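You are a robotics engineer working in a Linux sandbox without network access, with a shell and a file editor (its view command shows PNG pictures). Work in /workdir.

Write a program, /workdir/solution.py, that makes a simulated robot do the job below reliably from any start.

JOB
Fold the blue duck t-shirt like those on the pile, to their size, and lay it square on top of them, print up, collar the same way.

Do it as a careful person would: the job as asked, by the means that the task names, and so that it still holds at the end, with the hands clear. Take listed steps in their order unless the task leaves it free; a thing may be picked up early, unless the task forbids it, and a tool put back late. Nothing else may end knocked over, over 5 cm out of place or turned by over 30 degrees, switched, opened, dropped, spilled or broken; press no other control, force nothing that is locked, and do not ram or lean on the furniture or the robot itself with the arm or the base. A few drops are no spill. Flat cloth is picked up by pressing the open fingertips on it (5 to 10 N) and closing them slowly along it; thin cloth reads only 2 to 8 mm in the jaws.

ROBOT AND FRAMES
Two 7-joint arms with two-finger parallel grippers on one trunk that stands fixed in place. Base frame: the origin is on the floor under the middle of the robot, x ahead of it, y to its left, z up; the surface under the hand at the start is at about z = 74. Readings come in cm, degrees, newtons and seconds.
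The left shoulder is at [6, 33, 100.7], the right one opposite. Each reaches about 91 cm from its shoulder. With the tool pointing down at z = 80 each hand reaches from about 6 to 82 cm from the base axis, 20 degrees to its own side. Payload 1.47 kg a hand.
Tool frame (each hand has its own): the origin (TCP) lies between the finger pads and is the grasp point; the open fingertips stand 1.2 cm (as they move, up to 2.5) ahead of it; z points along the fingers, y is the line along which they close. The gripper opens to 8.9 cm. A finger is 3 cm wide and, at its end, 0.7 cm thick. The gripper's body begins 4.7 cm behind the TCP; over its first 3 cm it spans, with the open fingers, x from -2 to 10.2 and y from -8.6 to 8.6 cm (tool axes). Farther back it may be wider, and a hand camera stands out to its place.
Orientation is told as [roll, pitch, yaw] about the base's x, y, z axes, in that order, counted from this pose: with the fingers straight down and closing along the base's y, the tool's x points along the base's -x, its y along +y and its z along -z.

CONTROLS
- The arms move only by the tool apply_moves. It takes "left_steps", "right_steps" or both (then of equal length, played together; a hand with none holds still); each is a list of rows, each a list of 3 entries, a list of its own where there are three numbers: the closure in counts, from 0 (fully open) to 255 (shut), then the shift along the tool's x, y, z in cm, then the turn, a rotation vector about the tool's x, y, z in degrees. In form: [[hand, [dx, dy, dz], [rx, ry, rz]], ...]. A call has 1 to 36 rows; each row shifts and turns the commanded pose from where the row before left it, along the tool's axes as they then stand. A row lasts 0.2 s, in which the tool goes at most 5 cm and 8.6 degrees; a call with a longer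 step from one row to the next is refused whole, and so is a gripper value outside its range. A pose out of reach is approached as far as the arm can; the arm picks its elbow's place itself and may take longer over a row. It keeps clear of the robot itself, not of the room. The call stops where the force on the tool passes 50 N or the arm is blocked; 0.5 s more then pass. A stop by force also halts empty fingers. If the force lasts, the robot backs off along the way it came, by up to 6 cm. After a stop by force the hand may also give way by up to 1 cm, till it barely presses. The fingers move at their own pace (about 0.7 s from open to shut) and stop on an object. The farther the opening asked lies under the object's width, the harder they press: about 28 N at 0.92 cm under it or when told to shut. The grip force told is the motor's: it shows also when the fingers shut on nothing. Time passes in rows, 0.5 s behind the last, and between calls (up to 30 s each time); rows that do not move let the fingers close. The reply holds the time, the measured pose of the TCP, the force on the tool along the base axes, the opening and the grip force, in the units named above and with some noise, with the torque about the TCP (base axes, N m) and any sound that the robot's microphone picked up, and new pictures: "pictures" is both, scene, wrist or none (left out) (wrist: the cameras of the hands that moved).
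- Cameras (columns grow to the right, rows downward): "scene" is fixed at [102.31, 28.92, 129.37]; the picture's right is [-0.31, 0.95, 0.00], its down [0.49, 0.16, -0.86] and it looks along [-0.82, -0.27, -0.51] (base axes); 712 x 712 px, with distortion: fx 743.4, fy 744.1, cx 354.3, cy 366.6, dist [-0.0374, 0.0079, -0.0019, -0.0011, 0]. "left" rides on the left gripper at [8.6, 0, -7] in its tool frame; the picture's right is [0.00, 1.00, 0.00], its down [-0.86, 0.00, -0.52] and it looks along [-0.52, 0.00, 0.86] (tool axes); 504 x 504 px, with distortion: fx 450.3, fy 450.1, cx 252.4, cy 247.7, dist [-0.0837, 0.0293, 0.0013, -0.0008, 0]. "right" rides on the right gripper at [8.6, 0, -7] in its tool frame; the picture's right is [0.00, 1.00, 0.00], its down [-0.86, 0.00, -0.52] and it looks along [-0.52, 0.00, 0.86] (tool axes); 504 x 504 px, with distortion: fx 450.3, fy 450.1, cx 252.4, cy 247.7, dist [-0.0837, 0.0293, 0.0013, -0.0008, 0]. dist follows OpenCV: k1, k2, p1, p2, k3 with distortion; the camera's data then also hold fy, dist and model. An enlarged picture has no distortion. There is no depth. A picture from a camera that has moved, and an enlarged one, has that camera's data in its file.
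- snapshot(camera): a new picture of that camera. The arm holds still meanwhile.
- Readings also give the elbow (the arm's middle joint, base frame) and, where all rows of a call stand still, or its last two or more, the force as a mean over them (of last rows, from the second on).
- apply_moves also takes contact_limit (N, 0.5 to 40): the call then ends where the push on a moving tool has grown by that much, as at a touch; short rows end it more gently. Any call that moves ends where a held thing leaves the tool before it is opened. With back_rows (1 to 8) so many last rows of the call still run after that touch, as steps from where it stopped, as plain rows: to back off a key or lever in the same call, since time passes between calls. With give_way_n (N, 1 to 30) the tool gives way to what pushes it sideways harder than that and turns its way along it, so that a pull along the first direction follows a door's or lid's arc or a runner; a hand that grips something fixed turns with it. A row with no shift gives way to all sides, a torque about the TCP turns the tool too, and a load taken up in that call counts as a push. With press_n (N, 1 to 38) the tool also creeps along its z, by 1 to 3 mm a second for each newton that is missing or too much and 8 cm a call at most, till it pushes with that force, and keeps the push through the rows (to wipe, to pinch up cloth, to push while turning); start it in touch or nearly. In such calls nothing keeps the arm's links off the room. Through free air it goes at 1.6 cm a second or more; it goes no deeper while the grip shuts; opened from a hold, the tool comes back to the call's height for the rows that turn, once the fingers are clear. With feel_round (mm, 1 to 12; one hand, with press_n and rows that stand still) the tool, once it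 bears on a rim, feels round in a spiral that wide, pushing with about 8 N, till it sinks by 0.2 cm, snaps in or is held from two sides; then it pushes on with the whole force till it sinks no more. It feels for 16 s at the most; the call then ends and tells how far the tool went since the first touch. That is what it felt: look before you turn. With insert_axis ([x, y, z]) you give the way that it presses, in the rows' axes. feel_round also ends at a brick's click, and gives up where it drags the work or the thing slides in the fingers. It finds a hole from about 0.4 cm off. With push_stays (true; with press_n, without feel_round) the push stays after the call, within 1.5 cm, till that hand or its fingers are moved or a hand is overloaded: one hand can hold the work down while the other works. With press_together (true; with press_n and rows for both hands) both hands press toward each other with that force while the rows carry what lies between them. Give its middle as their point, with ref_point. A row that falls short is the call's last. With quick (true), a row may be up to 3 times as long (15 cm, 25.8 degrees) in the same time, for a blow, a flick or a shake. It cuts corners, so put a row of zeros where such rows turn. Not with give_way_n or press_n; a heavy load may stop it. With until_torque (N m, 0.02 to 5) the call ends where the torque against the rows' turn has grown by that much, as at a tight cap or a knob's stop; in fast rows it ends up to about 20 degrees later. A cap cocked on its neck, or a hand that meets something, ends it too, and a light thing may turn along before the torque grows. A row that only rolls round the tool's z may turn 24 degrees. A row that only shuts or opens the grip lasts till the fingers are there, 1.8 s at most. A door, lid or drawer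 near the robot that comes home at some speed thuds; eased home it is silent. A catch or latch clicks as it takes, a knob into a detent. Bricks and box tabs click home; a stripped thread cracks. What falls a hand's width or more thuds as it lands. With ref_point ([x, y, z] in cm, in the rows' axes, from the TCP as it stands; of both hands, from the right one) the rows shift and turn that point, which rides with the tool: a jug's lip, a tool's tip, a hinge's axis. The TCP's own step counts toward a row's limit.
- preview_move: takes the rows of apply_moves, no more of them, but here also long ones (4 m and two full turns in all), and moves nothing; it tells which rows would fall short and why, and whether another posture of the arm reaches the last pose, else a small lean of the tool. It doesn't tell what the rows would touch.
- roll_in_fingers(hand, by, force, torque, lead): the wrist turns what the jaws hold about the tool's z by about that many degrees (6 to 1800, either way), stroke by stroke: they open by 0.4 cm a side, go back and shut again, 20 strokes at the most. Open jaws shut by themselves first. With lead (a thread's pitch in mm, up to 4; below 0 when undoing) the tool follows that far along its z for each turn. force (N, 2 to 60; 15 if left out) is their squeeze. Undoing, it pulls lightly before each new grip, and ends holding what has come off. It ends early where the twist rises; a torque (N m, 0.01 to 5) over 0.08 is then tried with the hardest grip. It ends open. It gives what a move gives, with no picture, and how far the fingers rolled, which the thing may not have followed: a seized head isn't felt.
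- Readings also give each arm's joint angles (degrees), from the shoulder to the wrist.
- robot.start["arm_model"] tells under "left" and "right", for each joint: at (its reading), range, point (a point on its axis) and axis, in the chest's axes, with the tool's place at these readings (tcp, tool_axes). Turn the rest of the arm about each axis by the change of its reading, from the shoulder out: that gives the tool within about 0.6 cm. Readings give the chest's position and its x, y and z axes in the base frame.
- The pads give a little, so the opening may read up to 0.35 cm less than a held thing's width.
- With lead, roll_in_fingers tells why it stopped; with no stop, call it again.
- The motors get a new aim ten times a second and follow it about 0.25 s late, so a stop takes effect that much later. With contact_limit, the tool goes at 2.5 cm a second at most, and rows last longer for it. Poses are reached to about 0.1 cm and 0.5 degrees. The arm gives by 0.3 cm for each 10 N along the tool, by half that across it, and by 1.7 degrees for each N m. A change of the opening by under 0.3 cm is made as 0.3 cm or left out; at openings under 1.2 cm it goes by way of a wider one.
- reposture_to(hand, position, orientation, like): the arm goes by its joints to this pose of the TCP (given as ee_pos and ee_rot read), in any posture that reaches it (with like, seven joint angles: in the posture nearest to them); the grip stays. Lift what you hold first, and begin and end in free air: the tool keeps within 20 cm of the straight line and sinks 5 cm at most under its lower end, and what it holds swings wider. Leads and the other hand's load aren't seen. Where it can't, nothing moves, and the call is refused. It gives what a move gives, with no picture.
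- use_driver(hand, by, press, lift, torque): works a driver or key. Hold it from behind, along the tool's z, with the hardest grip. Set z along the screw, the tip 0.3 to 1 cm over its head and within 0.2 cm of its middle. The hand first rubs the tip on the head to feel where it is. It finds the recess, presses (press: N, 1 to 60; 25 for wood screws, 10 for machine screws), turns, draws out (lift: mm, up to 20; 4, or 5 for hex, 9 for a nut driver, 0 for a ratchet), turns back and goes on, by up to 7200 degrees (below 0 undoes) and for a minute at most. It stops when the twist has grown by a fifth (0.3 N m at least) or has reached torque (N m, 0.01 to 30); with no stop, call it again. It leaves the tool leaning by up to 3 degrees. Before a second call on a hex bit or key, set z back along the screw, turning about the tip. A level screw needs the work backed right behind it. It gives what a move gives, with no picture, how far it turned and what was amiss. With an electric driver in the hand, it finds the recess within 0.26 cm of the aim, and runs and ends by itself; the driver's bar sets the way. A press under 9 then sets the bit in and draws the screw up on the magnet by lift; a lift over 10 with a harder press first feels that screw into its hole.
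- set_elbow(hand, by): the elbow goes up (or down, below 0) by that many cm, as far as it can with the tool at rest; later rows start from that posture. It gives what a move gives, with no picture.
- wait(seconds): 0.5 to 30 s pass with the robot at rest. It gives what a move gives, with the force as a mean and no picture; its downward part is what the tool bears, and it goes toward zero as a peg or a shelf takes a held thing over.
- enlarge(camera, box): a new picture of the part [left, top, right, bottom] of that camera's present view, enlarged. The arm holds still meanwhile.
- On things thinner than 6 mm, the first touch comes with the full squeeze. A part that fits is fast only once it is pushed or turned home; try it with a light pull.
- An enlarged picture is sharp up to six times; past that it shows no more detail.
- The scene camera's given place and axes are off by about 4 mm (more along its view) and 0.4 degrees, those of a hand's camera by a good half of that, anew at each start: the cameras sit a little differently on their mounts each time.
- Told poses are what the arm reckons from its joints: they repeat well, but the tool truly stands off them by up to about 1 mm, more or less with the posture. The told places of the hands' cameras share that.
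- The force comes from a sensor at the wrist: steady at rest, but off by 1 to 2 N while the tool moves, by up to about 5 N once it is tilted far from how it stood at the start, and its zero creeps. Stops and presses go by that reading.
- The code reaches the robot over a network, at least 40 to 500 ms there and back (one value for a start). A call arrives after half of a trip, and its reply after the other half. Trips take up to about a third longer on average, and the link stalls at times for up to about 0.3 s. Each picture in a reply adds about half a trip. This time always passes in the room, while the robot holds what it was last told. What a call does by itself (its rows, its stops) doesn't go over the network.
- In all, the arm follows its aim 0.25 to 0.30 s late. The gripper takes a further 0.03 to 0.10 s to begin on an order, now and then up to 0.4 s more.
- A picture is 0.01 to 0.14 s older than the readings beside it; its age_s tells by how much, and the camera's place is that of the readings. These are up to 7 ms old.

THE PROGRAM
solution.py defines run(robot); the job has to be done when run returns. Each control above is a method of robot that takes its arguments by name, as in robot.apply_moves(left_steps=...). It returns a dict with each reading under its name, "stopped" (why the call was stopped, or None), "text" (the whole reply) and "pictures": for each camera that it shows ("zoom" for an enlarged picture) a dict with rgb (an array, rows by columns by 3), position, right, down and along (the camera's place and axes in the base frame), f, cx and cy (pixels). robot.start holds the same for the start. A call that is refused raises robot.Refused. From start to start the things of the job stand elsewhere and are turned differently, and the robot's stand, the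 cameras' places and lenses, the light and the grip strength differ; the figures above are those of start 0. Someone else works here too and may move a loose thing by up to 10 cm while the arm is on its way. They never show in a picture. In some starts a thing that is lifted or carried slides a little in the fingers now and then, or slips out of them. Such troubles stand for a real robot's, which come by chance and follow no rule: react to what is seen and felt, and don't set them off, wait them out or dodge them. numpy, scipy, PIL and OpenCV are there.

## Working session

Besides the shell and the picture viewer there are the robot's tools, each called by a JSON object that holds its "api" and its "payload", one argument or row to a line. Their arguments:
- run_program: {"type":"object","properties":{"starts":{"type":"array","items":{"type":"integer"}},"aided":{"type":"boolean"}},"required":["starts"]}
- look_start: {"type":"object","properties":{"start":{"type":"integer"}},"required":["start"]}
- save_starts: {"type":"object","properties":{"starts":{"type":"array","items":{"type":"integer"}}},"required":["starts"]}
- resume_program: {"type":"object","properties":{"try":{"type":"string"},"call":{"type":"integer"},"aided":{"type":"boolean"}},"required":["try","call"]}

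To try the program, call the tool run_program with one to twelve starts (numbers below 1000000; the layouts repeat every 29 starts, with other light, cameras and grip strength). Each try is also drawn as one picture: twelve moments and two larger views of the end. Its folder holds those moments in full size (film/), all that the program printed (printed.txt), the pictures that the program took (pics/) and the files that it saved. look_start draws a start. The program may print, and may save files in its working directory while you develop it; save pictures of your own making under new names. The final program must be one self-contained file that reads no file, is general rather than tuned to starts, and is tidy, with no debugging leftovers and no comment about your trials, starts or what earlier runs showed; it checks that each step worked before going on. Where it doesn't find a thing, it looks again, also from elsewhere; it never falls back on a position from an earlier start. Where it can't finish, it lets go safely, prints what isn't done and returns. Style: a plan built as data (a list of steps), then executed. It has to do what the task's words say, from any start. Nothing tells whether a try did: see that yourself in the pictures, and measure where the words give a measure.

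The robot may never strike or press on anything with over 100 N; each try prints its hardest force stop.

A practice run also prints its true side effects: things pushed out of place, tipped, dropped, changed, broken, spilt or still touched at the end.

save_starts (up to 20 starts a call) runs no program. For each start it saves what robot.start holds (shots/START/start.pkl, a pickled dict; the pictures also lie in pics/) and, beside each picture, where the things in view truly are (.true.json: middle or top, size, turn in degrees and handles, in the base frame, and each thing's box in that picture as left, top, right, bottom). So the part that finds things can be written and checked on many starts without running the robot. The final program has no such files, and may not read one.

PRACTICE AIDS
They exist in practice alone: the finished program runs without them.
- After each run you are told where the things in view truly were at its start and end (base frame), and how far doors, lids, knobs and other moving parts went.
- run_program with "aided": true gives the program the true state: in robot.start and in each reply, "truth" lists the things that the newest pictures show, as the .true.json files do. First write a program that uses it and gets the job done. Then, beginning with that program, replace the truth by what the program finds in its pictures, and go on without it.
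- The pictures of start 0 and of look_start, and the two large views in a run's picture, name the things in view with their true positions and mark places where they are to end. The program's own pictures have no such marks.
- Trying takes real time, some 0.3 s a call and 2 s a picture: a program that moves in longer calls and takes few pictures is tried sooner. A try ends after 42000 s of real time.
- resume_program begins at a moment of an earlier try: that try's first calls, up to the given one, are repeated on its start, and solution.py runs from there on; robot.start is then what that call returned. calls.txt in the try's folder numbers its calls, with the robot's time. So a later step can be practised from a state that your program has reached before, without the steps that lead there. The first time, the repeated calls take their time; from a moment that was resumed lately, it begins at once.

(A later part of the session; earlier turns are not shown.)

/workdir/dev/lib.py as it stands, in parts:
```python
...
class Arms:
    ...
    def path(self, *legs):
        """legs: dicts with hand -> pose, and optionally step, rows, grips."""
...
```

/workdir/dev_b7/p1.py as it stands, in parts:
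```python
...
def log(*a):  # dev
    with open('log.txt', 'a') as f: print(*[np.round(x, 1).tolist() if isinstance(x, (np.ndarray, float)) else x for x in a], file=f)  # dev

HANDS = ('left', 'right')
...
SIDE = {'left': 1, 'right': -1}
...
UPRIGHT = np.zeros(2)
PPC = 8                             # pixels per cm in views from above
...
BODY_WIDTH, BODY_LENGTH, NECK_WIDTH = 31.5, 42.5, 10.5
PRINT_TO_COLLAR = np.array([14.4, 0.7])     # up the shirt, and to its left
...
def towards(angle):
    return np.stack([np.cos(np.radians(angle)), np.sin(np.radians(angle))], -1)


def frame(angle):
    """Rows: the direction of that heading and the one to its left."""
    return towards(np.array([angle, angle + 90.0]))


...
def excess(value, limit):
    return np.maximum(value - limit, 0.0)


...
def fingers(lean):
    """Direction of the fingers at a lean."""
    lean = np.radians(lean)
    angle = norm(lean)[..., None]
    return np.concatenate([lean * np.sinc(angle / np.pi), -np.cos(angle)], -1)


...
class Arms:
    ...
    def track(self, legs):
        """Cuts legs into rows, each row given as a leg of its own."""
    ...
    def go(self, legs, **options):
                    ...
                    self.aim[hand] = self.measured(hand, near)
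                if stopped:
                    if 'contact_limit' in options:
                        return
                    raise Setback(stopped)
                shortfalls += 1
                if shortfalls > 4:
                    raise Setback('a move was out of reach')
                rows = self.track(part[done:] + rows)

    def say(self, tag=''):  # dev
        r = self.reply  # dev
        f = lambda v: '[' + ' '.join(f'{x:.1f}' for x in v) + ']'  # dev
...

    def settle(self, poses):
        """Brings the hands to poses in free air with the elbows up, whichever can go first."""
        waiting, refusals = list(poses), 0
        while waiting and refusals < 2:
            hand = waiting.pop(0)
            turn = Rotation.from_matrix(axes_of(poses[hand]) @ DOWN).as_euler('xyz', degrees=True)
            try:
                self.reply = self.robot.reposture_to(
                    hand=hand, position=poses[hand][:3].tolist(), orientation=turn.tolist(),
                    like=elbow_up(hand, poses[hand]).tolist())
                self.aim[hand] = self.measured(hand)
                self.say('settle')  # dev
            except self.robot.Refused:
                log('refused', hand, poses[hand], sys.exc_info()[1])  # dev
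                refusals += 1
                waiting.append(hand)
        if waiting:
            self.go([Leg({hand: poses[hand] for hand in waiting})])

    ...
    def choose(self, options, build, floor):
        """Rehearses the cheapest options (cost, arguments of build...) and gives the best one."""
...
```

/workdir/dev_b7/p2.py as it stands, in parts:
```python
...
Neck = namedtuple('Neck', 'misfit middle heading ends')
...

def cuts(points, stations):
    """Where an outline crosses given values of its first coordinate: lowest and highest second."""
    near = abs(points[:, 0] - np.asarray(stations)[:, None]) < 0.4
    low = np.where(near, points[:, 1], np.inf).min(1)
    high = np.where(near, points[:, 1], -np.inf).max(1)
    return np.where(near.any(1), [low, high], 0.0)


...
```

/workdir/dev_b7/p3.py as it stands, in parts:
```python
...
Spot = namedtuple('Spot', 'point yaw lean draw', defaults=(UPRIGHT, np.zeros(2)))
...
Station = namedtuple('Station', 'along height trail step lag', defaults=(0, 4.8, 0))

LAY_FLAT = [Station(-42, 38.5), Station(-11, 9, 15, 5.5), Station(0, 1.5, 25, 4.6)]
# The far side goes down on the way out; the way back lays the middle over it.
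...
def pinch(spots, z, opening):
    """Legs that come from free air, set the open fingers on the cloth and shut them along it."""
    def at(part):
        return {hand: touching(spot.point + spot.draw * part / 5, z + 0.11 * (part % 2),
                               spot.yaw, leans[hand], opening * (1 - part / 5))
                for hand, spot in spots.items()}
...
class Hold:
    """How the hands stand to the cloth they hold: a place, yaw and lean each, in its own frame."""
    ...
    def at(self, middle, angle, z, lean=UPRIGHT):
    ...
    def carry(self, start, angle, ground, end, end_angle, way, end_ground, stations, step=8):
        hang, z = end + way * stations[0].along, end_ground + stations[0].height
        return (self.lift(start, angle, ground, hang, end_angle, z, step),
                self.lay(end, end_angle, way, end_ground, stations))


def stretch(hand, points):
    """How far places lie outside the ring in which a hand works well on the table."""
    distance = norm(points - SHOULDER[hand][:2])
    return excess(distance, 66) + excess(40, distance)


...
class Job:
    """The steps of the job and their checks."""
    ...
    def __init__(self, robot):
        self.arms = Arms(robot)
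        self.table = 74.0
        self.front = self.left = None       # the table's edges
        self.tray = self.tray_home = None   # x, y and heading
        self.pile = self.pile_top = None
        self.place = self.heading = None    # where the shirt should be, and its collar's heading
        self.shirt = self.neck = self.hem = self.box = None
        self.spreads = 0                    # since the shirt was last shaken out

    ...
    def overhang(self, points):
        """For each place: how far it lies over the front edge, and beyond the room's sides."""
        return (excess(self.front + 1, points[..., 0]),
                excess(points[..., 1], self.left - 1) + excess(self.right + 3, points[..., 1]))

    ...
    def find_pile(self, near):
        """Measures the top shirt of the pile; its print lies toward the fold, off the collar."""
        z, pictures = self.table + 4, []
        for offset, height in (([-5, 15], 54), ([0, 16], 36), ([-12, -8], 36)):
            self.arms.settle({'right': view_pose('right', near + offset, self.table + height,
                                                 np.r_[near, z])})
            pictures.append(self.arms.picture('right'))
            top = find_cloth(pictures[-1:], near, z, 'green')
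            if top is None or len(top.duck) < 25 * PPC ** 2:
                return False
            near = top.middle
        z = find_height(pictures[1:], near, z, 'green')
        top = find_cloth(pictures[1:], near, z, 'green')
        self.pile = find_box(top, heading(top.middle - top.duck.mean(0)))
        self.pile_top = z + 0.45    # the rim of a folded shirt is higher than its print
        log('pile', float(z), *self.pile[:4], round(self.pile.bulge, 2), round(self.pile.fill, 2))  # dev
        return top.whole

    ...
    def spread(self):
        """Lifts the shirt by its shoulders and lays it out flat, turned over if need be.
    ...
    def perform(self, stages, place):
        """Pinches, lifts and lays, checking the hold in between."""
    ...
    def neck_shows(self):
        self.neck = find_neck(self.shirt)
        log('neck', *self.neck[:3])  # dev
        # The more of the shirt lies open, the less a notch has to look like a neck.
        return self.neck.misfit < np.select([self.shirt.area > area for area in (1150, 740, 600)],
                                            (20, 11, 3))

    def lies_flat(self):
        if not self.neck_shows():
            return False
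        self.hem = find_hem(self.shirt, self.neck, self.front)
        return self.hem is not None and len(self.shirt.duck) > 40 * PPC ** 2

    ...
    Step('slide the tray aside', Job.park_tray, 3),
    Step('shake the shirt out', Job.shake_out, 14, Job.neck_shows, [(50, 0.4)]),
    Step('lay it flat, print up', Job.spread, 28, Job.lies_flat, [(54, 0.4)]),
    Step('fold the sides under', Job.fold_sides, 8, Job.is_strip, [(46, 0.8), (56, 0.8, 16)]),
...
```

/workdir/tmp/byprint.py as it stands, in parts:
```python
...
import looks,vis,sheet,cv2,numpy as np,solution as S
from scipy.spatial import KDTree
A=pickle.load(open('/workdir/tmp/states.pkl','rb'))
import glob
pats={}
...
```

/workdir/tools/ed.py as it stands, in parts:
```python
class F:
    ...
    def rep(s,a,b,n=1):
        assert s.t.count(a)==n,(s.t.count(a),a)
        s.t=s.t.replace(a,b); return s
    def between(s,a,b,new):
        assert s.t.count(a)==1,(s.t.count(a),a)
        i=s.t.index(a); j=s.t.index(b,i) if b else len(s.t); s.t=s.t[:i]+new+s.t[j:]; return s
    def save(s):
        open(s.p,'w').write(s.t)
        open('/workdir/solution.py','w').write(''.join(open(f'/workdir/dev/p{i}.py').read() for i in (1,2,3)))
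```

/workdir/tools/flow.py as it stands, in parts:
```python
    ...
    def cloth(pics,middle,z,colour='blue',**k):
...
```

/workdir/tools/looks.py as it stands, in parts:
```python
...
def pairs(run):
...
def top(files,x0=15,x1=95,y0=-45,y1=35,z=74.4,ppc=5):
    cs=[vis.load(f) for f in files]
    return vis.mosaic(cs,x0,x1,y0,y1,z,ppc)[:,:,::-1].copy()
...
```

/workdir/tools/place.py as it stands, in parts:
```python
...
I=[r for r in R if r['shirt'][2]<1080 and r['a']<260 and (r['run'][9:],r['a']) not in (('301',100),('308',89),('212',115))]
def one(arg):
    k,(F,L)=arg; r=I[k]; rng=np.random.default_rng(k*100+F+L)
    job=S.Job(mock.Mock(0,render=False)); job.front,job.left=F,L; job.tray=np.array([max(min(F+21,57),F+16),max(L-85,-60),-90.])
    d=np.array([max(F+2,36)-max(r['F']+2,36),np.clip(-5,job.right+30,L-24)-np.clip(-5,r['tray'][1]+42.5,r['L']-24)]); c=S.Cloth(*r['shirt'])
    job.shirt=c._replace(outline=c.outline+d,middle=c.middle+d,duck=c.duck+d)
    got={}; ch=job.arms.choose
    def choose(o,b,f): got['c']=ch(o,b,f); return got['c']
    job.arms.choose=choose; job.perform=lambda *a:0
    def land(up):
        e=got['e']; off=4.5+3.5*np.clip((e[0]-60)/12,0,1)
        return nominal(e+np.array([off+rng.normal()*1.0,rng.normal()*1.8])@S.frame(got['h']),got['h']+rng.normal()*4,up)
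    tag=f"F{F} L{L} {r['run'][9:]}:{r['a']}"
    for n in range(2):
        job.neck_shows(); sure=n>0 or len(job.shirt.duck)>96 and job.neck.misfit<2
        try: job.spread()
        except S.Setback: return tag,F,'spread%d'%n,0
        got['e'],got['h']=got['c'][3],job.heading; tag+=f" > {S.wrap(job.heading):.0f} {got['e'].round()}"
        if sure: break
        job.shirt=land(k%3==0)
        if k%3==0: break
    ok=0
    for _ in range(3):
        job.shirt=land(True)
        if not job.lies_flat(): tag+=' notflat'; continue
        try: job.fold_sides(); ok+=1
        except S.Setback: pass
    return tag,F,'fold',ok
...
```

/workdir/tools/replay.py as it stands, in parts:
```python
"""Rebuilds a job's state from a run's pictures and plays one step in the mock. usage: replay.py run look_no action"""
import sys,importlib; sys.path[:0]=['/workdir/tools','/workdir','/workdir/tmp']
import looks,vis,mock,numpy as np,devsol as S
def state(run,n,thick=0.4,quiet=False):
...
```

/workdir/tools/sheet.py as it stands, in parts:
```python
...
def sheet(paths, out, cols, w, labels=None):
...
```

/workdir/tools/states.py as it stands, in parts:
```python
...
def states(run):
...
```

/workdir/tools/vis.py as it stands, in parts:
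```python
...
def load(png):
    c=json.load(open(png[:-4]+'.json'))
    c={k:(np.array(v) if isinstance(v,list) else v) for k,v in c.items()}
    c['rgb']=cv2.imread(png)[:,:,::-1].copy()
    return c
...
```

View /workdir/tmp/a.png

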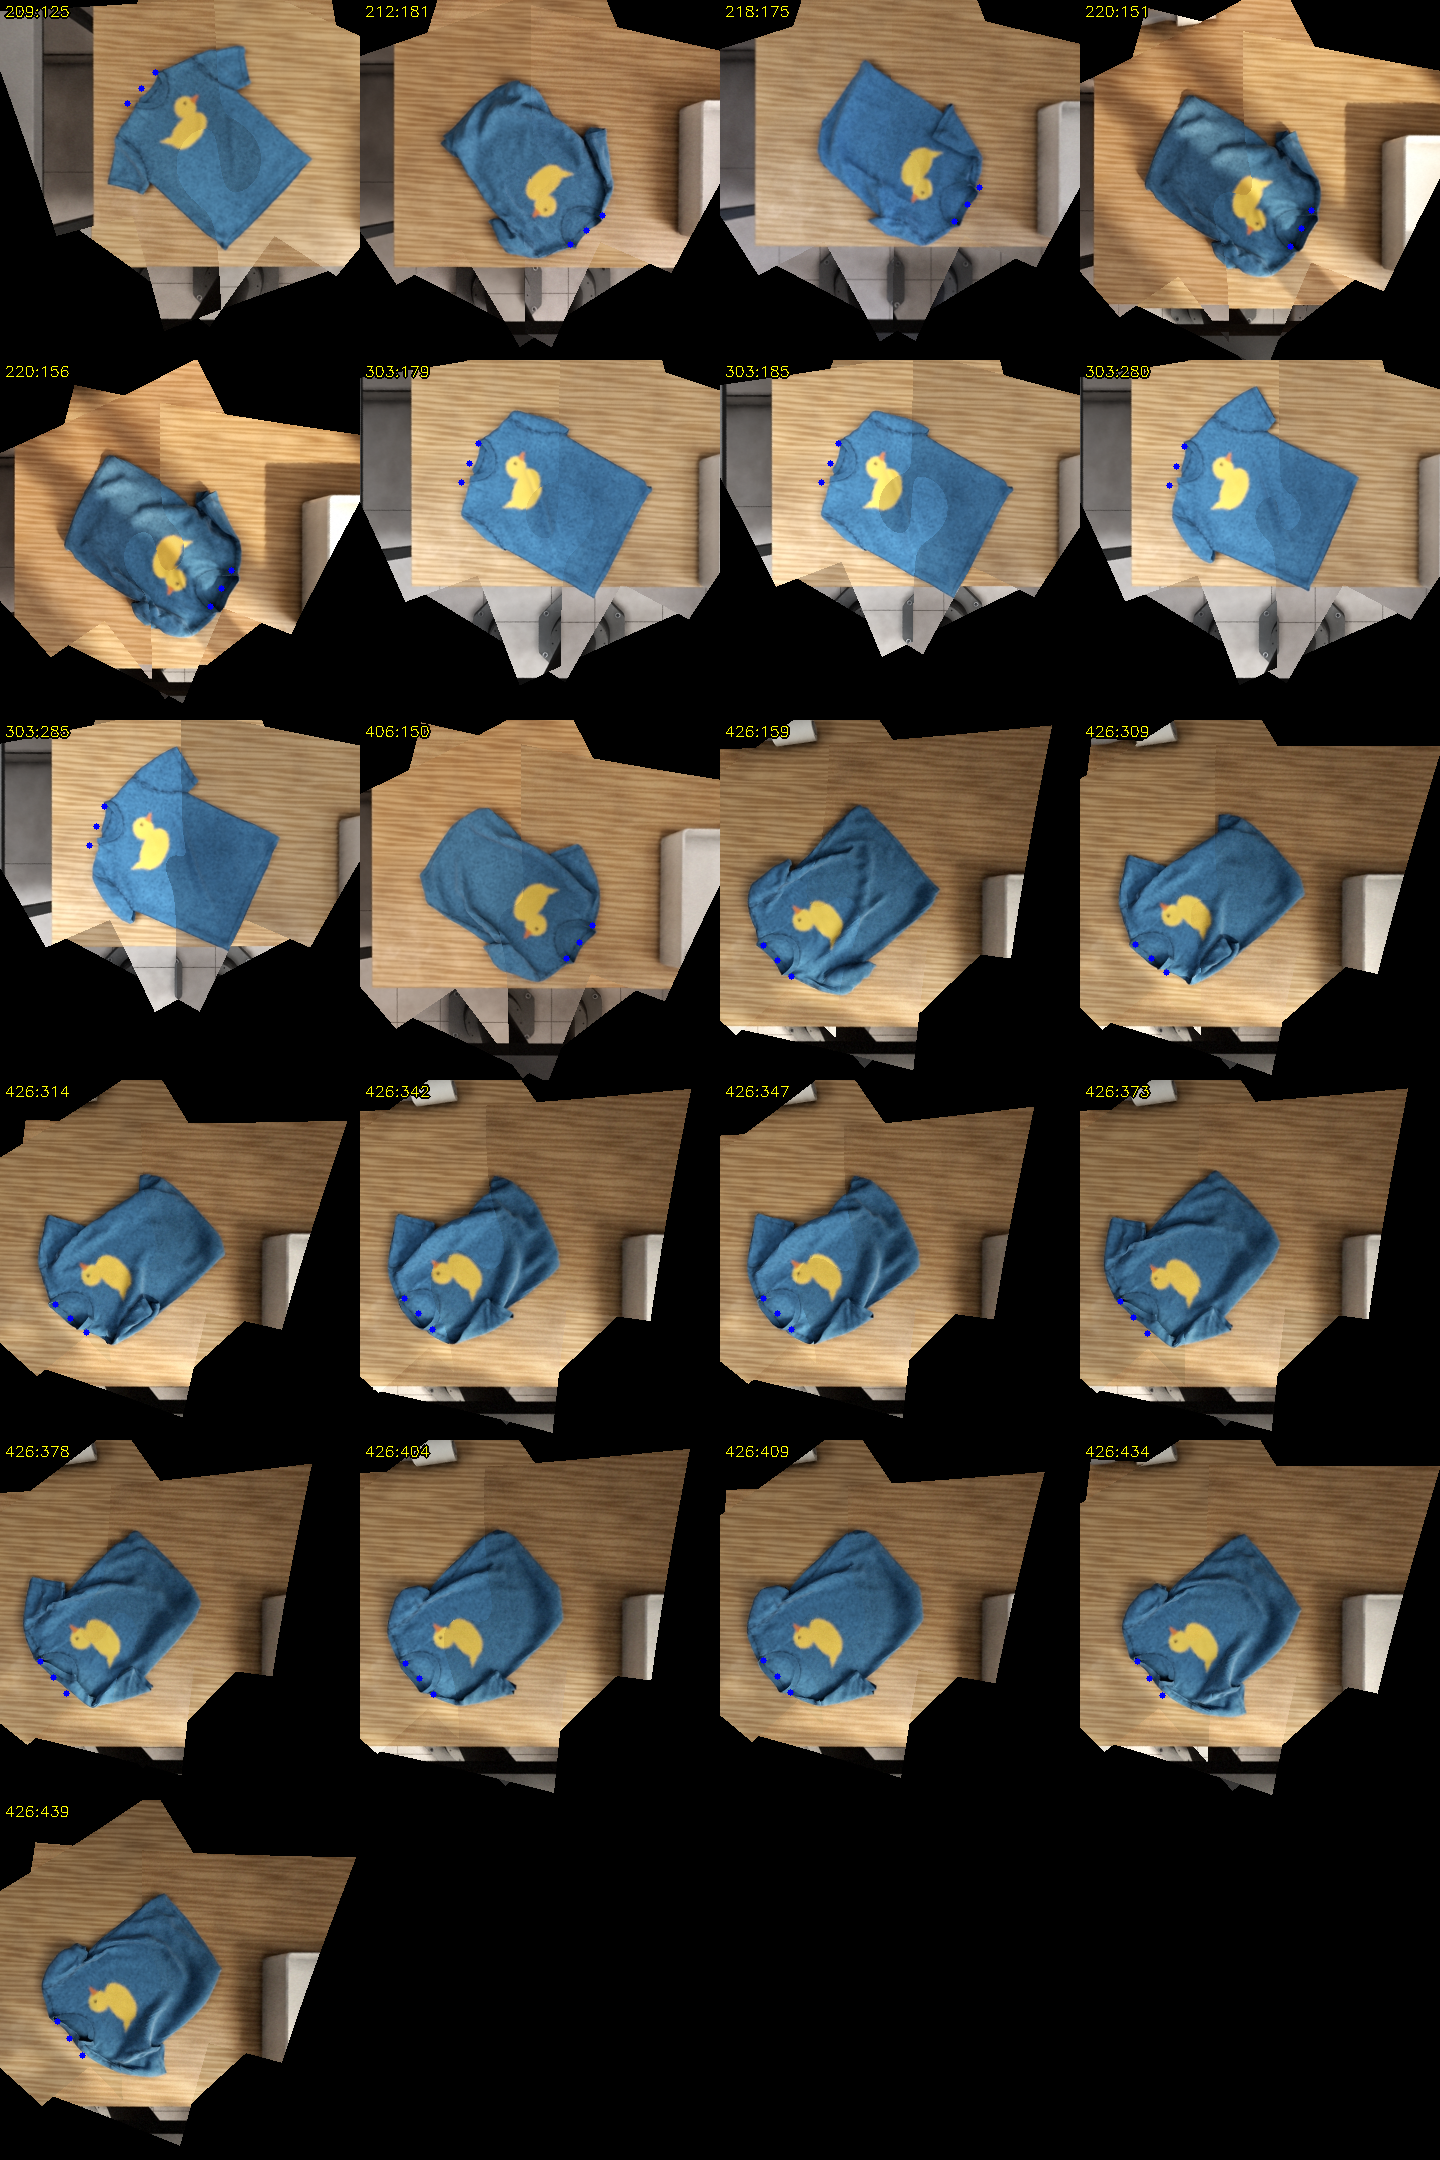

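```bash
cd /workdir && cat tools/ed.py && sed -n 405,492p dev/p3.py && sed -n 700,756p dev/p3.py && sed -n 1,16p dev/p1.py
```

```text
class F:
    def __init__(s,p): s.p='/workdir/dev/'+p; s.t=open(s.p).read()
    def rep(s,a,b,n=1):
        assert s.t.count(a)==n,(s.t.count(a),a)
        s.t=s.t.replace(a,b); return s
    def between(s,a,b,new):
        assert s.t.count(a)==1,(s.t.count(a),a)
        i=s.t.index(a); j=s.t.index(b,i) if b else len(s.t); s.t=s.t[:i]+new+s.t[j:]; return s
    def save(s):
        open(s.p,'w').write(s.t)
        open('/workdir/solution.py','w').write(''.join(open(f'/workdir/dev/p{i}.py').read() for i in (1,2,3)))
            count = int(out / STRIDE)
            edge = outline[(corner + side * np.arange(6, count + 7)) % len(outline)]
            if np.ptp(edge @ towards(heading(edge[-1] - edge[0]) + 90)) < 0.9:
                break
        return edge[-7], heading(side * (edge[-1] - edge[-13])) - 90, out

    def spread(self):
        """Lifts the shirt by its shoulders and lays it out flat, turned over if need be.

        Where the side of the print or a shoulder is in doubt, the collar is laid toward the
        robot, so that the shoulders can be taken again."""
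        self.spreads += 1
        flat = self.shirt.area > 1080
        if self.spreads > (6 if flat else 4):
            raise DeadEnd('laying it out again does not help')
        print_shows = len(self.shirt.duck) > (15 if flat else 1.5) * PPC ** 2
        sure = flat or print_shows and self.neck.misfit < 2
        edges = {side: self.shoulder(side, 9.5 if flat else 7.5 if sure else 6) for side in (-1, 1)}
        (right, _, right_out), (left, _, left_out) = edges.values()
        span = min(NECK_WIDTH + 0.89 * (right_out + left_out) - 2, norm(left - right))
        angle = heading(left - right) - 90
        start = (left + right) / 2 - 2.2 * towards(angle)
        log('shoulders', left, right, edges[1][1:], edges[-1][1:], 'span', float(span), 'sure', sure, 'print', print_shows)  # dev

        def build(left_side, turn, flip, end, wrists):
            spots, grips = {}, {}
            for hand, wrist in zip(HANDS, wrists):
                side = left_side * SIDE[hand]
                point, normal, _ = edges[side]
                slope = wrap(normal - angle)
                yaw = easy_yaws(hand, (point + end) / 2, angle + 90 + (turn + slope) / 2)[wrist]
                yaw -= (turn + slope) / 2
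                spots[hand] = Spot(point - 1.2 * towards(normal), yaw + slope,
                                   draw=-1.4 * towards(normal))
                grips[hand] = np.array([0, side * span / 2]), yaw - angle, np.array([0, -side * 16])
            return (pinch(spots, self.table + 0.05, 4.0),
                    *Hold(**grips).carry(start, angle, self.table, end, angle + turn,
                                         towards(angle + turn + flip), self.table, LAY_FLAT))
        options, ends = [], self.grid(4, 56)
        for left_side, slant in product((1, -1), range(-60, 61, 15)):
            abreast = 90 - 90 * left_side
            crossed = wrap(angle - abreast)
            if abs(crossed) > 115:
                continue
            flip = 180 * (not print_shows) if sure else 180 - abreast
            axes = frame(abreast + slant + flip)

            def at(up, across):
                return ends + np.array([up, across]) @ axes
            # The sides are folded best with the shirt at a slant, its collar to the left.
            costs = (excess(abs(crossed), 60) / 10 + excess(30, abs(slant)) / 8
                     + abs(slant - (45 if abreast == flip else -45)) / 15)
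            for hand in HANDS:
                across = left_side * SIDE[hand] * span / 2 * (-1 if flip else 1)
                costs = costs + excess(self.right + 10, at(5, across)[:, 1])
                costs += 0.5 * stretch(hand, at(4, across)) + 0.2 * stretch(hand, at(-42, across))
            for side in (-1, 1):
                for point, weight in ((at(-38, 16 * side), 0.4), (at(-10, 22 * side), 0.3),
                                      (at(3, 8 * side), 3)):
                    over, beyond = self.overhang(point)
                    costs += weight * over + 0.03 * over ** 2 + beyond
                costs += self.overhang(at(-42, 16 * side))[1]
            # One of the side folds has to come to lie on the table, with both its ends in reach.
            costs += np.min([3 * self.overhang(at(-39, 11 * side))[0]
                             + pinch_cost(hand, at(-34, 8 * side), heading(axes[0]))
                             + pinch_cost(OTHER[hand], at(4, 8 * side), heading(axes[0]))
                             for side, hand in product((-1, 1), HANDS)], 0)
            options += [(costs[i] + sum(wrists), left_side, slant - crossed, flip, ends[i], wrists)
                        for i in np.argsort(costs)[:16] for wrists in product((0, 1), repeat=2)]
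        choice = self.arms.choose(options, build, self.floor)
        self.heading = angle + choice[1] + choice[2]
        self.perform(build(*choice), choice[3] - 17 * towards(self.heading))

    # -- folding

    def perform(self, stages, place):
        """Pinches, lifts and lays, checking the hold in between."""
        arms, (take, lift, lay) = self.arms, stages
        arms.settle(take[0].poses)
        arms.go(take[1:])
        arms.check_hold(take[0].poses)
        self.place = place
        arms.go(lift + [lift[-1]])
        arms.check_hold(take[0].poses)
        self.arms.picture('scene')  # dev
        arms.go(arms.slackened(lay))

    def fold_sides(self):
    Step('lay it on the pile', Job.stack, 6, Job.is_stacked, [(40, 1.2), (50, 1.2, 16)]),
    Step('slide the tray back', Job.return_tray, 3),
    Step('see that the pile is still neat', Job.look_over_pile, 2),
]


def attempt(job, index):
    """Does one step of the plan; gives the index of the step that is due after it."""
    step, failures = PLAN[index], (Setback, job.arms.robot.Refused)
    log('STEP', step.name, 't', job.arms.reply['time'], 'real', round(time.time() - T0))  # dev
    try:
        step.action(job)
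    except DeadEnd as why:
        print('%s: %s' % (step.name, why))
        log('SETBACK', why)  # dev
        return due_after(job, index - 2)
    except failures as why:
        print('%s: %s' % (step.name, why))
        log('SETBACK', why)  # dev
        job.let_go()
        if step.check is None:
            return index
    for view in step.views:
        job.shirt = None
        with suppress(*failures):
            job.look(*view)
        if index == 6: job.inspect()  # dev
        if job.shirt and step.check(job):
            return index + 1
    if step.check is None:
        return index + 1
    print('%s: the result does not look right' % step.name)
    return due_after(job, index - 1)


def due_after(job, index):
    """The step behind the last one, up to that index, whose result is still there."""
    while PLAN[index].check and not (job.shirt and PLAN[index].check(job)):
        index -= 1
    return index + 1


def run(robot):
    job = Job(robot)
    index, tries = 0, [step.tries for step in PLAN]
    while index < len(PLAN) and all(tries[index:]):
        if time.time() - T0 > {2: 9500, 3: 11500, 4: 12000, 5: 12500, 6: 13000}.get(index, 1e9): break  # dev
        tries[index] -= 1
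        index = attempt(job, index)
    undone = PLAN[index:]
    # The tray goes back in any case, provided that the shirt is out of its way.
    tidy = [step.action for step in PLAN].index(Job.return_tray)
    if index < tidy and job.tray_home is not None and job.on_pile(job.place):
        if attempt(job, tidy) > tidy:
            undone.remove(PLAN[tidy])
    if undone:
        print('Not done: ' + '; '.join(step.name for step in undone))
"""Fold the blue duck t-shirt and lay it square on the pile.

The tray is slid aside to make room. The shirt is passed from corner to corner until its neck
shows, laid flat by the shoulders, folded at the sides and in half, and carried to the pile.
Then the tray goes back. Lengths are in cm, angles in degrees, places in the base frame.
"""
import re
from collections import namedtuple
from contextlib import suppress
from itertools import product

import cv2
import numpy as np
from scipy import ndimage
from scipy.spatial.transform import Rotation
import sys, time  # dev
```

```bash
cd /workdir && cat > tmp/e_w.py <<'EOF'
import sys; sys.path[:0]=['/workdir/tools']
from ed import F
F('p1.py').rep('''from scipy.spatial.transform import Rotation
''','''from scipy.spatial import KDTree
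from scipy.spatial.transform import Rotation
''').rep('''                rows = self.track(part[done:] + rows)


''','''                rows = self.track(part[done:] + rows)

''').save() if '''rows)


    def settle''' in open('/workdir/dev/p1.py').read() else F('p1.py').rep('''from scipy.spatial.transform import Rotation
''','''from scipy.spatial import KDTree
from scipy.spatial.transform import Rotation
''').save()
F('p2.py').rep('''def cuts(points, stations):''','''def neck_by_print(cloth, pattern):
    """Where the neck lies, going by the print; pattern is that of a shirt heading along x."""
    middle = cloth.duck.mean(0)
    duck = KDTree(cloth.duck - middle)
    angle = min(range(0, 360, 3), key=lambda turn: duck.query(pattern @ frame(turn))[0].mean())
    middle = middle + PRINT_TO_COLLAR @ frame(angle)
    corners = middle + np.outer([-0.5, 0.5], NECK_WIDTH * frame(angle)[1])
    gaps, ends = KDTree(cloth.outline).query(corners)
    return Neck(gaps @ gaps, middle, angle, tuple(ends))


def cuts(points, stations):''').save()
f=F('p3.py')
f.rep('''LAY_FLAT = [''','''SLIDE = [Station(-11, 2), Station(0, 1.5, 0, 3)]
LAY_FLAT = [''')
f.rep('''        self.pile = self.pile_top = None
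''','''        self.pile = self.pile_top = self.pattern = None
''')
f.rep('''        self.pile_top = z + 0.45 ''','''        self.pattern = (top.duck - top.duck.mean(0))[::20] @ frame(self.pile.heading).T
        self.pile_top = z + 0.45 ''')
f.rep('''        choice = self.arms.choose(options, build, self.floor)
        self.heading = angle + choice[1] + choice[2]
        self.perform(build(*choice), choice[3] - 17 * towards(self.heading))
''','''        try:
            choice = self.arms.choose(options, build, self.floor)
        except DeadEnd:
            if max(left[0], right[0]) < 62:
                raise
            return self.draw_near([left, right])
        self.heading = angle + choice[1] + choice[2]
        self.perform(build(*choice), choice[3] - 17 * towards(self.heading))

    def draw_near(self, shoulders):
        """Pinches the shirt on the robot's side of its neck and slides the shoulders into reach."""
        outline, slide = np.float32(self.shirt.outline), SLIDE[0].along
        offsets = {hand: np.array([0, side * 9]) for hand, side in SIDE.items()}

        def build(angle, start, yaw):
            spots = {hand: Spot(start + offset @ frame(angle), angle + SIDE[hand] * yaw)
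                     for hand, offset in offsets.items()}
            hold = Hold(**{hand: (offsets[hand], SIDE[hand] * yaw, UPRIGHT) for hand in HANDS})
            return (pinch(spots, self.table + 0.05, 5.0),
                    *hold.carry(start, angle, self.table, start + slide * towards(angle), angle,
                                -towards(angle), self.table, SLIDE, 4.8))
        options = []
        for angle, back, aside in product(range(-60, 61, 15), (10, 13, 16, 19), range(-6, 7, 3)):
            start = self.neck.middle + np.array([-back, aside]) @ frame(angle)
            shift = slide * towards(angle)
            cost = (0.2 * back + 0.3 * abs(aside) + excess(abs(angle - self.neck.heading), 30) / 15
                    + min(stretch('left', left + shift) + stretch('right', right + shift)
                          for left, right in (shoulders, shoulders[::-1])))
            for hand, offset in offsets.items():
                point = start + offset @ frame(angle)
                cost += (5 * excess(3, cv2.pointPolygonTest(outline, point.tolist(), True))
                         + sum(self.overhang(point + shift)) + 0.3 * stretch(hand, point))
            options += [(cost, angle, start, yaw) for yaw in (180, 225, 270)]
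        self.perform(build(*self.arms.choose(options, build, self.floor)), self.place)
''')
f.rep('''    def lies_flat(self):''','''    def shoulders_show(self):
        """Whether the neck is found, by its notch or else, on an open shirt, by the print."""
        if self.neck_shows():
            return True
        if self.shirt.area < 1080 or len(self.shirt.duck) < 60 * PPC ** 2:
            return False
        self.neck = neck_by_print(self.shirt, self.pattern)
        return self.neck.misfit < 20

    def lies_flat(self):''')
f.rep("Job.shake_out, 14, Job.neck_shows","Job.shake_out, 18, Job.shoulders_show").rep("Job.spread, 28,","Job.spread, 36,")
f.save()
EOF
python tmp/e_w.py && cat dev/p?.py > tmp/devsol.py && cat > tmp/fetch.py <<'EOF'
import sys; sys.path[:0]=['/workdir/tools','/workdir','/workdir/tmp']
import replay,looks,sheet,cv2,numpy as np,devsol as S
ims=[];labs=[]
for r,n in [('028_start419',k) for k in (111,256,277,323,344)]+[('028_start408',146)]+[('027_start303',int(k)) for k in sys.argv[1:]]:
    job,m,out=replay.state(r,n); f=[x[2] for x in looks.pairs(r) if x[0]==n][0]
    im=looks.top(f,30,100,-35,35,ppc=5).copy(); px=lambda p:(int((35-p[1])*5),int((100-p[0])*5))
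    got=[]; job.perform=lambda st,pl:got.append(st); log=[]
    for k in range(3):
        job.neck_shows()
        try: job.spread()
        except S.DeadEnd: log.append('DEAD'); break
        take,lift,lay=got[-1]; tip=lambda p:(p[:3]+S.TIP*S.fingers(p[4:]))[:2]
        if lift[-1].poses['left'][2]>90: log.append('spread'); break
        log.append('fetch')
        for h in S.HANDS: cv2.arrowedLine(im,px(tip(take[3].poses[h])),px(tip(lay[0].poses[h])),(255,0,0) if h=='left' else (0,0,255),2)
        d=np.mean([tip(lay[0].poses[h])-tip(take[3].poses[h]) for h in S.HANDS],0)*0.8; c=job.shirt
        job.shirt=c._replace(outline=c.outline+d,middle=c.middle+d,duck=c.duck+d)
    print(r,n,log,[o[:110] for o in out if o.startswith('choose')]); ims.append(im); labs.append(f'{r[9:]}:{n}')
sheet.sheet(ims,'/workdir/tmp/a.png',4,350,labs)
EOF
python tmp/fetch.py; python - <<'EOF'
import sys,pickle; sys.path[:0]=['/workdir/tools','/workdir']
import numpy as np,solution as S
A=pickle.load(open('/workdir/tmp/states.pkl','rb'))
print([(n,round(c.area),round(k.misfit,1),k.middle.round().tolist(),round(k.heading)) for r,n,f,c,k in A if r.endswith('303') and k.misfit<11])
EOF
```

```text
028_start419 111 ['fetch', 'fetch', 'fetch'] ['choose spread 576 480 cost 21.6 strain 344.6 {7: 311.4, 10: 2.4, 11: 1.8, 14: 29.0} 1 -4.9 0 [67.1, 18.0] (0, ', 'choose draw_near 540 120 cost 18.7 strain 0.0 {} 30 [62.7, 3.0] 225', 'choose spread 576 480 cost 17.9 strain 244.2 {7: 233.7, 9: 4.2, 10: 3.4, 14: 2.6} 1 -4.9 0 [75.1, 18.0] (0, 1)', 'choose draw_near 540 120 cost 9.2 strain 0.0 {} 45 [62.3, -1.1] 225', 'choose spread 576 480 cost 16.0 strain 1000.6 {7: 902.6, 8: 7.0, 9: 11.7, 10: 6.8, 12: 72.5} 1 -4.9 0 [75.1, 1', 'choose draw_near 540 120 cost 2.9 strain 0.5 {14: 0.5} 45 [60.3, -7.4] 225']
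028_start419 256 ['spread'] ['choose spread 576 480 cost 7.0 strain 17.4 {0: 12.1, 2: 4.9, 3: 0.4} 1 -17.7 180 [55.1, 22.0] (0, 0)']
028_start419 277 ['fetch', 'spread'] ['choose spread 576 480 cost 16.6 strain 1332.9 {0: 1251.5, 1: 7.0, 2: 11.7, 3: 7.0, 5: 53.6, 10: 1.2, 11: 0.8} ', 'choose draw_near 540 120 cost 3.5 strain 0.0 {} -30 [58.6, -11.5] 225', 'choose spread 576 240 cost 26.7 strain 0.3 {} 1 -13.6 0 [67.1, -18.0] (0, 0)']
028_start419 323 ['fetch', 'spread'] ['choose spread 576 480 cost 7.0 strain 38.6 {0: 32.2, 2: 4.8, 3: 1.6} 1 -15.0 180 [55.1, 22.0] (0, 0)', 'choose draw_near 540 120 cost 4.0 strain 0.0 {} -30 [58.7, -9.2] 225', 'choose spread 576 120 cost 7.0 strain 1.1 {14: 1.1} 1 -15.0 180 [55.1, 22.0] (0, 0)']
028_start419 344 ['fetch', 'spread'] ['choose spread 576 480 cost 23.7 strain 907.6 {0: 830.4, 1: 7.0, 2: 11.7, 3: 7.9, 5: 48.7, 14: 1.9} 1 89.4 0 [6', 'choose draw_near 540 120 cost 3.4 strain 0.0 {} -30 [57.4, -13.8] 225', 'choose spread 576 240 cost 26.7 strain 0.3 {} 1 -15.6 0 [67.1, -18.0] (0, 0)']
028_start408 146 ['fetch', 'spread'] ['choose spread 576 480 cost 31.3 strain 1094.3 {7: 1000.9, 8: 7.0, 9: 11.7, 10: 7.1, 12: 62.3, 14: 5.3} 1 -63.0', 'choose draw_near 540 120 cost 2.1 strain 0.0 {} 45 [59.7, 1.8] 225', 'choose spread 576 120 cost 15.8 strain 5.2 {7: 2.0, 9: 0.6, 10: 1.7, 11: 0.8} 1 12.0 0 [75.3, 5.8] (0, 0)']
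[(76, 1204, np.float64(4.2), [53.0, 25.0], -246), (89, 1368, np.float64(0.2), [82.0, 13.0], 35), (95, 1370, np.float64(0.1), [82.0, 13.0], 35), (147, 820, np.float64(1.6), [67.0, -19.0], -49), (152, 822, np.float64(1.9), [67.0, -19.0], -49), (168, 801, np.float64(0.3), [65.0, -17.0], -41), (179, 1288, np.float64(10.7), [83.0, 11.0], 41), (185, 1292, np.float64(10.8), [83.0, 10.0], 40), (258, 855, np.float64(6.0), [66.0, 7.0], 45), (269, 1306, np.float64(1.8), [49.0, -21.0], -135), (280, 1370, np.float64(10.1), [74.0, 19.0], 81), (285, 1370, np.float64(10.5), [74.0, 19.0], 82)]
```

View /workdir/tmp/a.png

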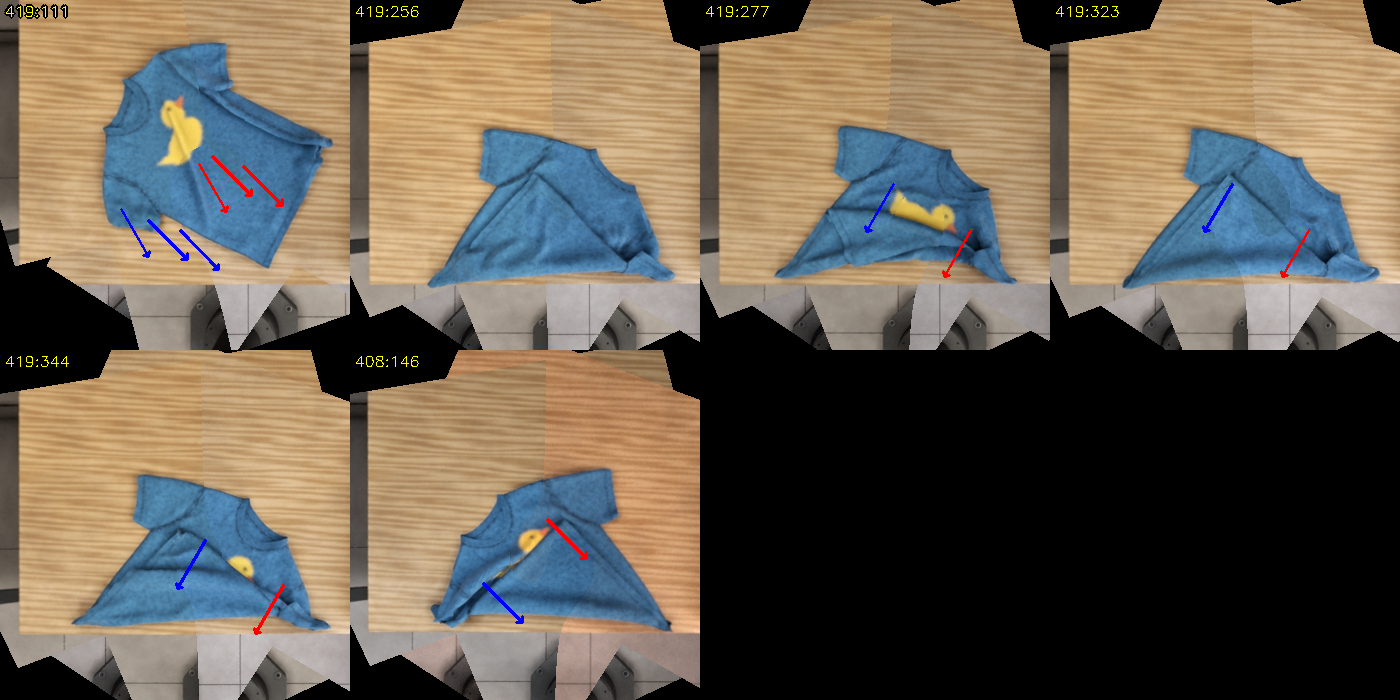

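```bash
cd /workdir && cat > tmp/e_x.py <<'EOF'
import sys; sys.path[:0]=['/workdir/tools']
from ed import F
f=F('p3.py')
f.rep('''SLIDE = [Station(-11, 2), Station(0, 1.5, 0, 3)]
''','')
f.between('''    def draw_near(self, shoulders):''','''    # -- folding''','''    def draw_near(self, shoulders):
        """Pinches the shirt on the robot's side of its neck and slides the shoulders into reach."""
        outline = np.float32(self.shirt.outline)
        offsets = {hand: np.array([0, side * 9]) for hand, side in SIDE.items()}

        def build(angle, start, slide, yaw):
            spots = {hand: Spot(start + offset @ frame(angle), angle + SIDE[hand] * yaw)
                     for hand, offset in offsets.items()}
            hold = Hold(**{hand: (offsets[hand], SIDE[hand] * yaw, UPRIGHT) for hand in HANDS})
            way, stations = -towards(angle), [Station(-slide, 2), Station(0, 1.5, 0, 3)]
            return (pinch(spots, self.table + 0.05, 5.0),
                    *hold.carry(start, angle, self.table, start + slide * way, angle, way,
                                self.table, stations, 4.8))
        options = []
        for angle, (back, slide), aside in product(
                range(-60, 61, 15), ((10, 11), (13, 11), (16, 15), (19, 19)), range(-9, 10, 3)):
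            start = self.neck.middle + np.array([-back, aside]) @ frame(angle)
            shift = -slide * towards(angle)
            cost = (0.3 * (back + abs(aside)) + excess(abs(angle - self.neck.heading), 30) / 15
                    + min(stretch('left', left + shift) + stretch('right', right + shift)
                          for left, right in (shoulders, shoulders[::-1])))
            for hand, offset in offsets.items():
                point = start + offset @ frame(angle)
                cost += (5 * excess(3, cv2.pointPolygonTest(outline, point.tolist(), True))
                         + 2 * sum(self.overhang(point + shift)) + 0.3 * stretch(hand, point))
            options += [(cost, angle, start, slide, yaw) for yaw in (180, 225, 270)]
        self.perform(build(*self.arms.choose(options, build, self.floor)), self.place)

''')
f.save()
EOF
python tmp/e_x.py && cat dev/p?.py > tmp/devsol.py && python tmp/fetch.py 89 147 179 280 | sed 's/choose spread[^]]*\][^]]*)/S/g' | cut -c1-420
```

```text
028_start419 111 ['fetch', 'spread'] ['choose spread 576 480 cost 21.6 strain 344.6 {7: 311.4, 10: 2.4, 11: 1.8, 14: 29.0} 1 -4.9 0 [67.1, 18.0] (0, ', 'choose draw_near 756 120 cost 14.8 strain 0.2 {} 30 [65.7, -2.2] 19 225', 'choose spread 576 480 cost 22.9 strain 22.3 {7: 13.7, 9: 5.6, 10: 0.6, 11: 0.5, 14: 1.9} 1 -4.9 0 [71.1, 10.0]']
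028_start419 256 ['spread'] ['S']
028_start419 277 ['fetch', 'spread'] ['choose spread 576 480 cost 16.6 strain 1332.9 {0: 1251.5, 1: 7.0, 2: 11.7, 3: 7.0, 5: 53.6, 10: 1.2, 11: 0.8} ', 'choose draw_near 756 120 cost 4.5 strain 0.0 {} -30 [58.6, -11.5] 11 225', 'S']
028_start419 323 ['fetch', 'spread'] ['S', 'choose draw_near 756 120 cost 5.0 strain 0.0 {} -30 [58.7, -9.2] 11 225', 'S']
028_start419 344 ['fetch', 'spread'] ['choose spread 576 480 cost 23.7 strain 907.6 {0: 830.4, 1: 7.0, 2: 11.7, 3: 7.9, 5: 48.7, 14: 1.9} 1 89.4 0 [6', 'choose draw_near 756 120 cost 4.5 strain 0.0 {} -30 [58.9, -11.2] 11 225', 'S']
028_start408 146 ['fetch', 'spread'] ['choose spread 576 480 cost 31.3 strain 1094.3 {7: 1000.9, 8: 7.0, 9: 11.7, 10: 7.1, 12: 62.3, 14: 5.3} 1 -63.0', 'choose draw_near 756 120 cost 3.1 strain 0.0 {} 45 [59.7, 1.8] 11 225', 'S']
027_start303 89 ['fetch', 'spread'] ['choose spread 576 480 cost 17.4 strain 625.2 {7: 569.5, 8: 7.0, 9: 11.7, 10: 7.9, 12: 29.0} 1 26.9 0 [75.3, 17', 'choose draw_near 756 120 cost 9.2 strain 0.1 {} 30 [65.5, 4.1] 19 225', 'S']
027_start303 147 ['fetch', 'spread'] ['S', 'choose draw_near 756 120 cost 4.7 strain 0.0 {} -30 [59.6, -11.6] 11 225', 'S']
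027_start303 179 ['fetch', 'spread'] ['choose spread 576 480 cost 15.0 strain 641.0 {7: 575.2, 9: 7.1, 10: 7.2, 12: 39.0, 14: 12.1} 1 -4.4 0 [75.3, 9', 'choose draw_near 756 120 cost 14.2 strain 0.2 {} 45 [63.6, 0.3] 19 225', 'S']
027_start303 280 ['fetch', 'fetch', 'spread'] ['S', 'choose draw_near 756 120 cost 13.5 strain 0.0 {} 15 [61.4, 6.4] 15 225', 'S', 'choose draw_near 756 120 cost 7.1 strain 0.0 {} 30 [58.7, 3.4] 11 225', 'S']
```

View /workdir/tmp/a.png

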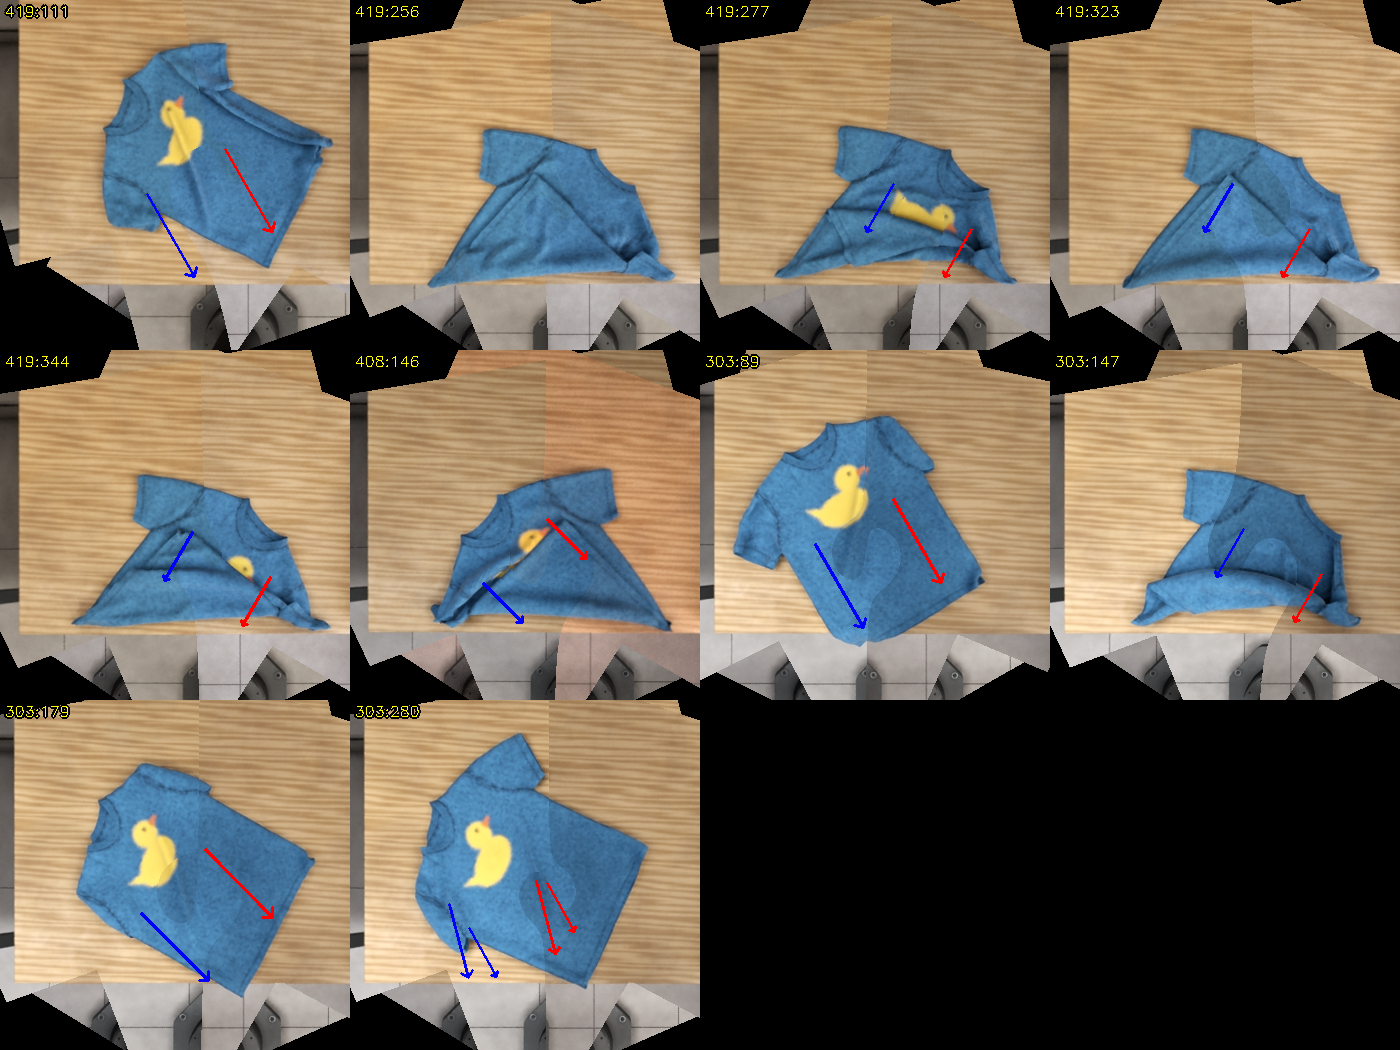

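```bash
cd /workdir && cp tmp/devsol.py tmp/oldsol.py && cat > tmp/e_y.py <<'EOF'
import sys; sys.path[:0]=['/workdir/tools']
from ed import F
f=F('p3.py')
f.rep('''            costs += np.min([3 * self.overhang(at(-39, 11 * side))[0]
''','''            costs += np.min([3 * self.overhang(at(-39, 11 * side))[0]
                             + 4 * self.overhang(at(5, 9 * side))[0]
''').save()
EOF
python tmp/e_y.py && cat dev/p?.py > tmp/devsol.py && sed -i 's/off=4.5+3.5\*np.clip((e\[0\]-60)\/12,0,1)/off=5.5+2.5*np.clip((e[0]-60)\/12,0,1)/; s/Pool(2)/Pool(4)/' tools/place.py && sed -i 's/job.arms.choose=choose; job.perform=lambda \*a:0/job.arms.choose=choose; job.perform=lambda *a:0; job.draw_near=dead/; s/^def one(arg):/def dead(*a): raise S.DeadEnd("x")\ndef one(arg):/' tools/place.py && nproc && (timeout 280 python tools/place.py oldsol "[(38,17),(43,32),(33,47)]" | tail -3; timeout 280 python tools/place.py devsol "[(38,17),(43,32),(33,47)]" | cut -c1-120 | tail -30)
```

```text
2
33 1.00
38 0.89
43 0.92
('F38 L17 306:181', 38, 'spread0', 0)
('F43 L32 220:172', 43, 'spread0', 0)
('F43 L32 306:181', 43, 'spread0', 0)
33 1.00
38 0.96
43 0.92
```

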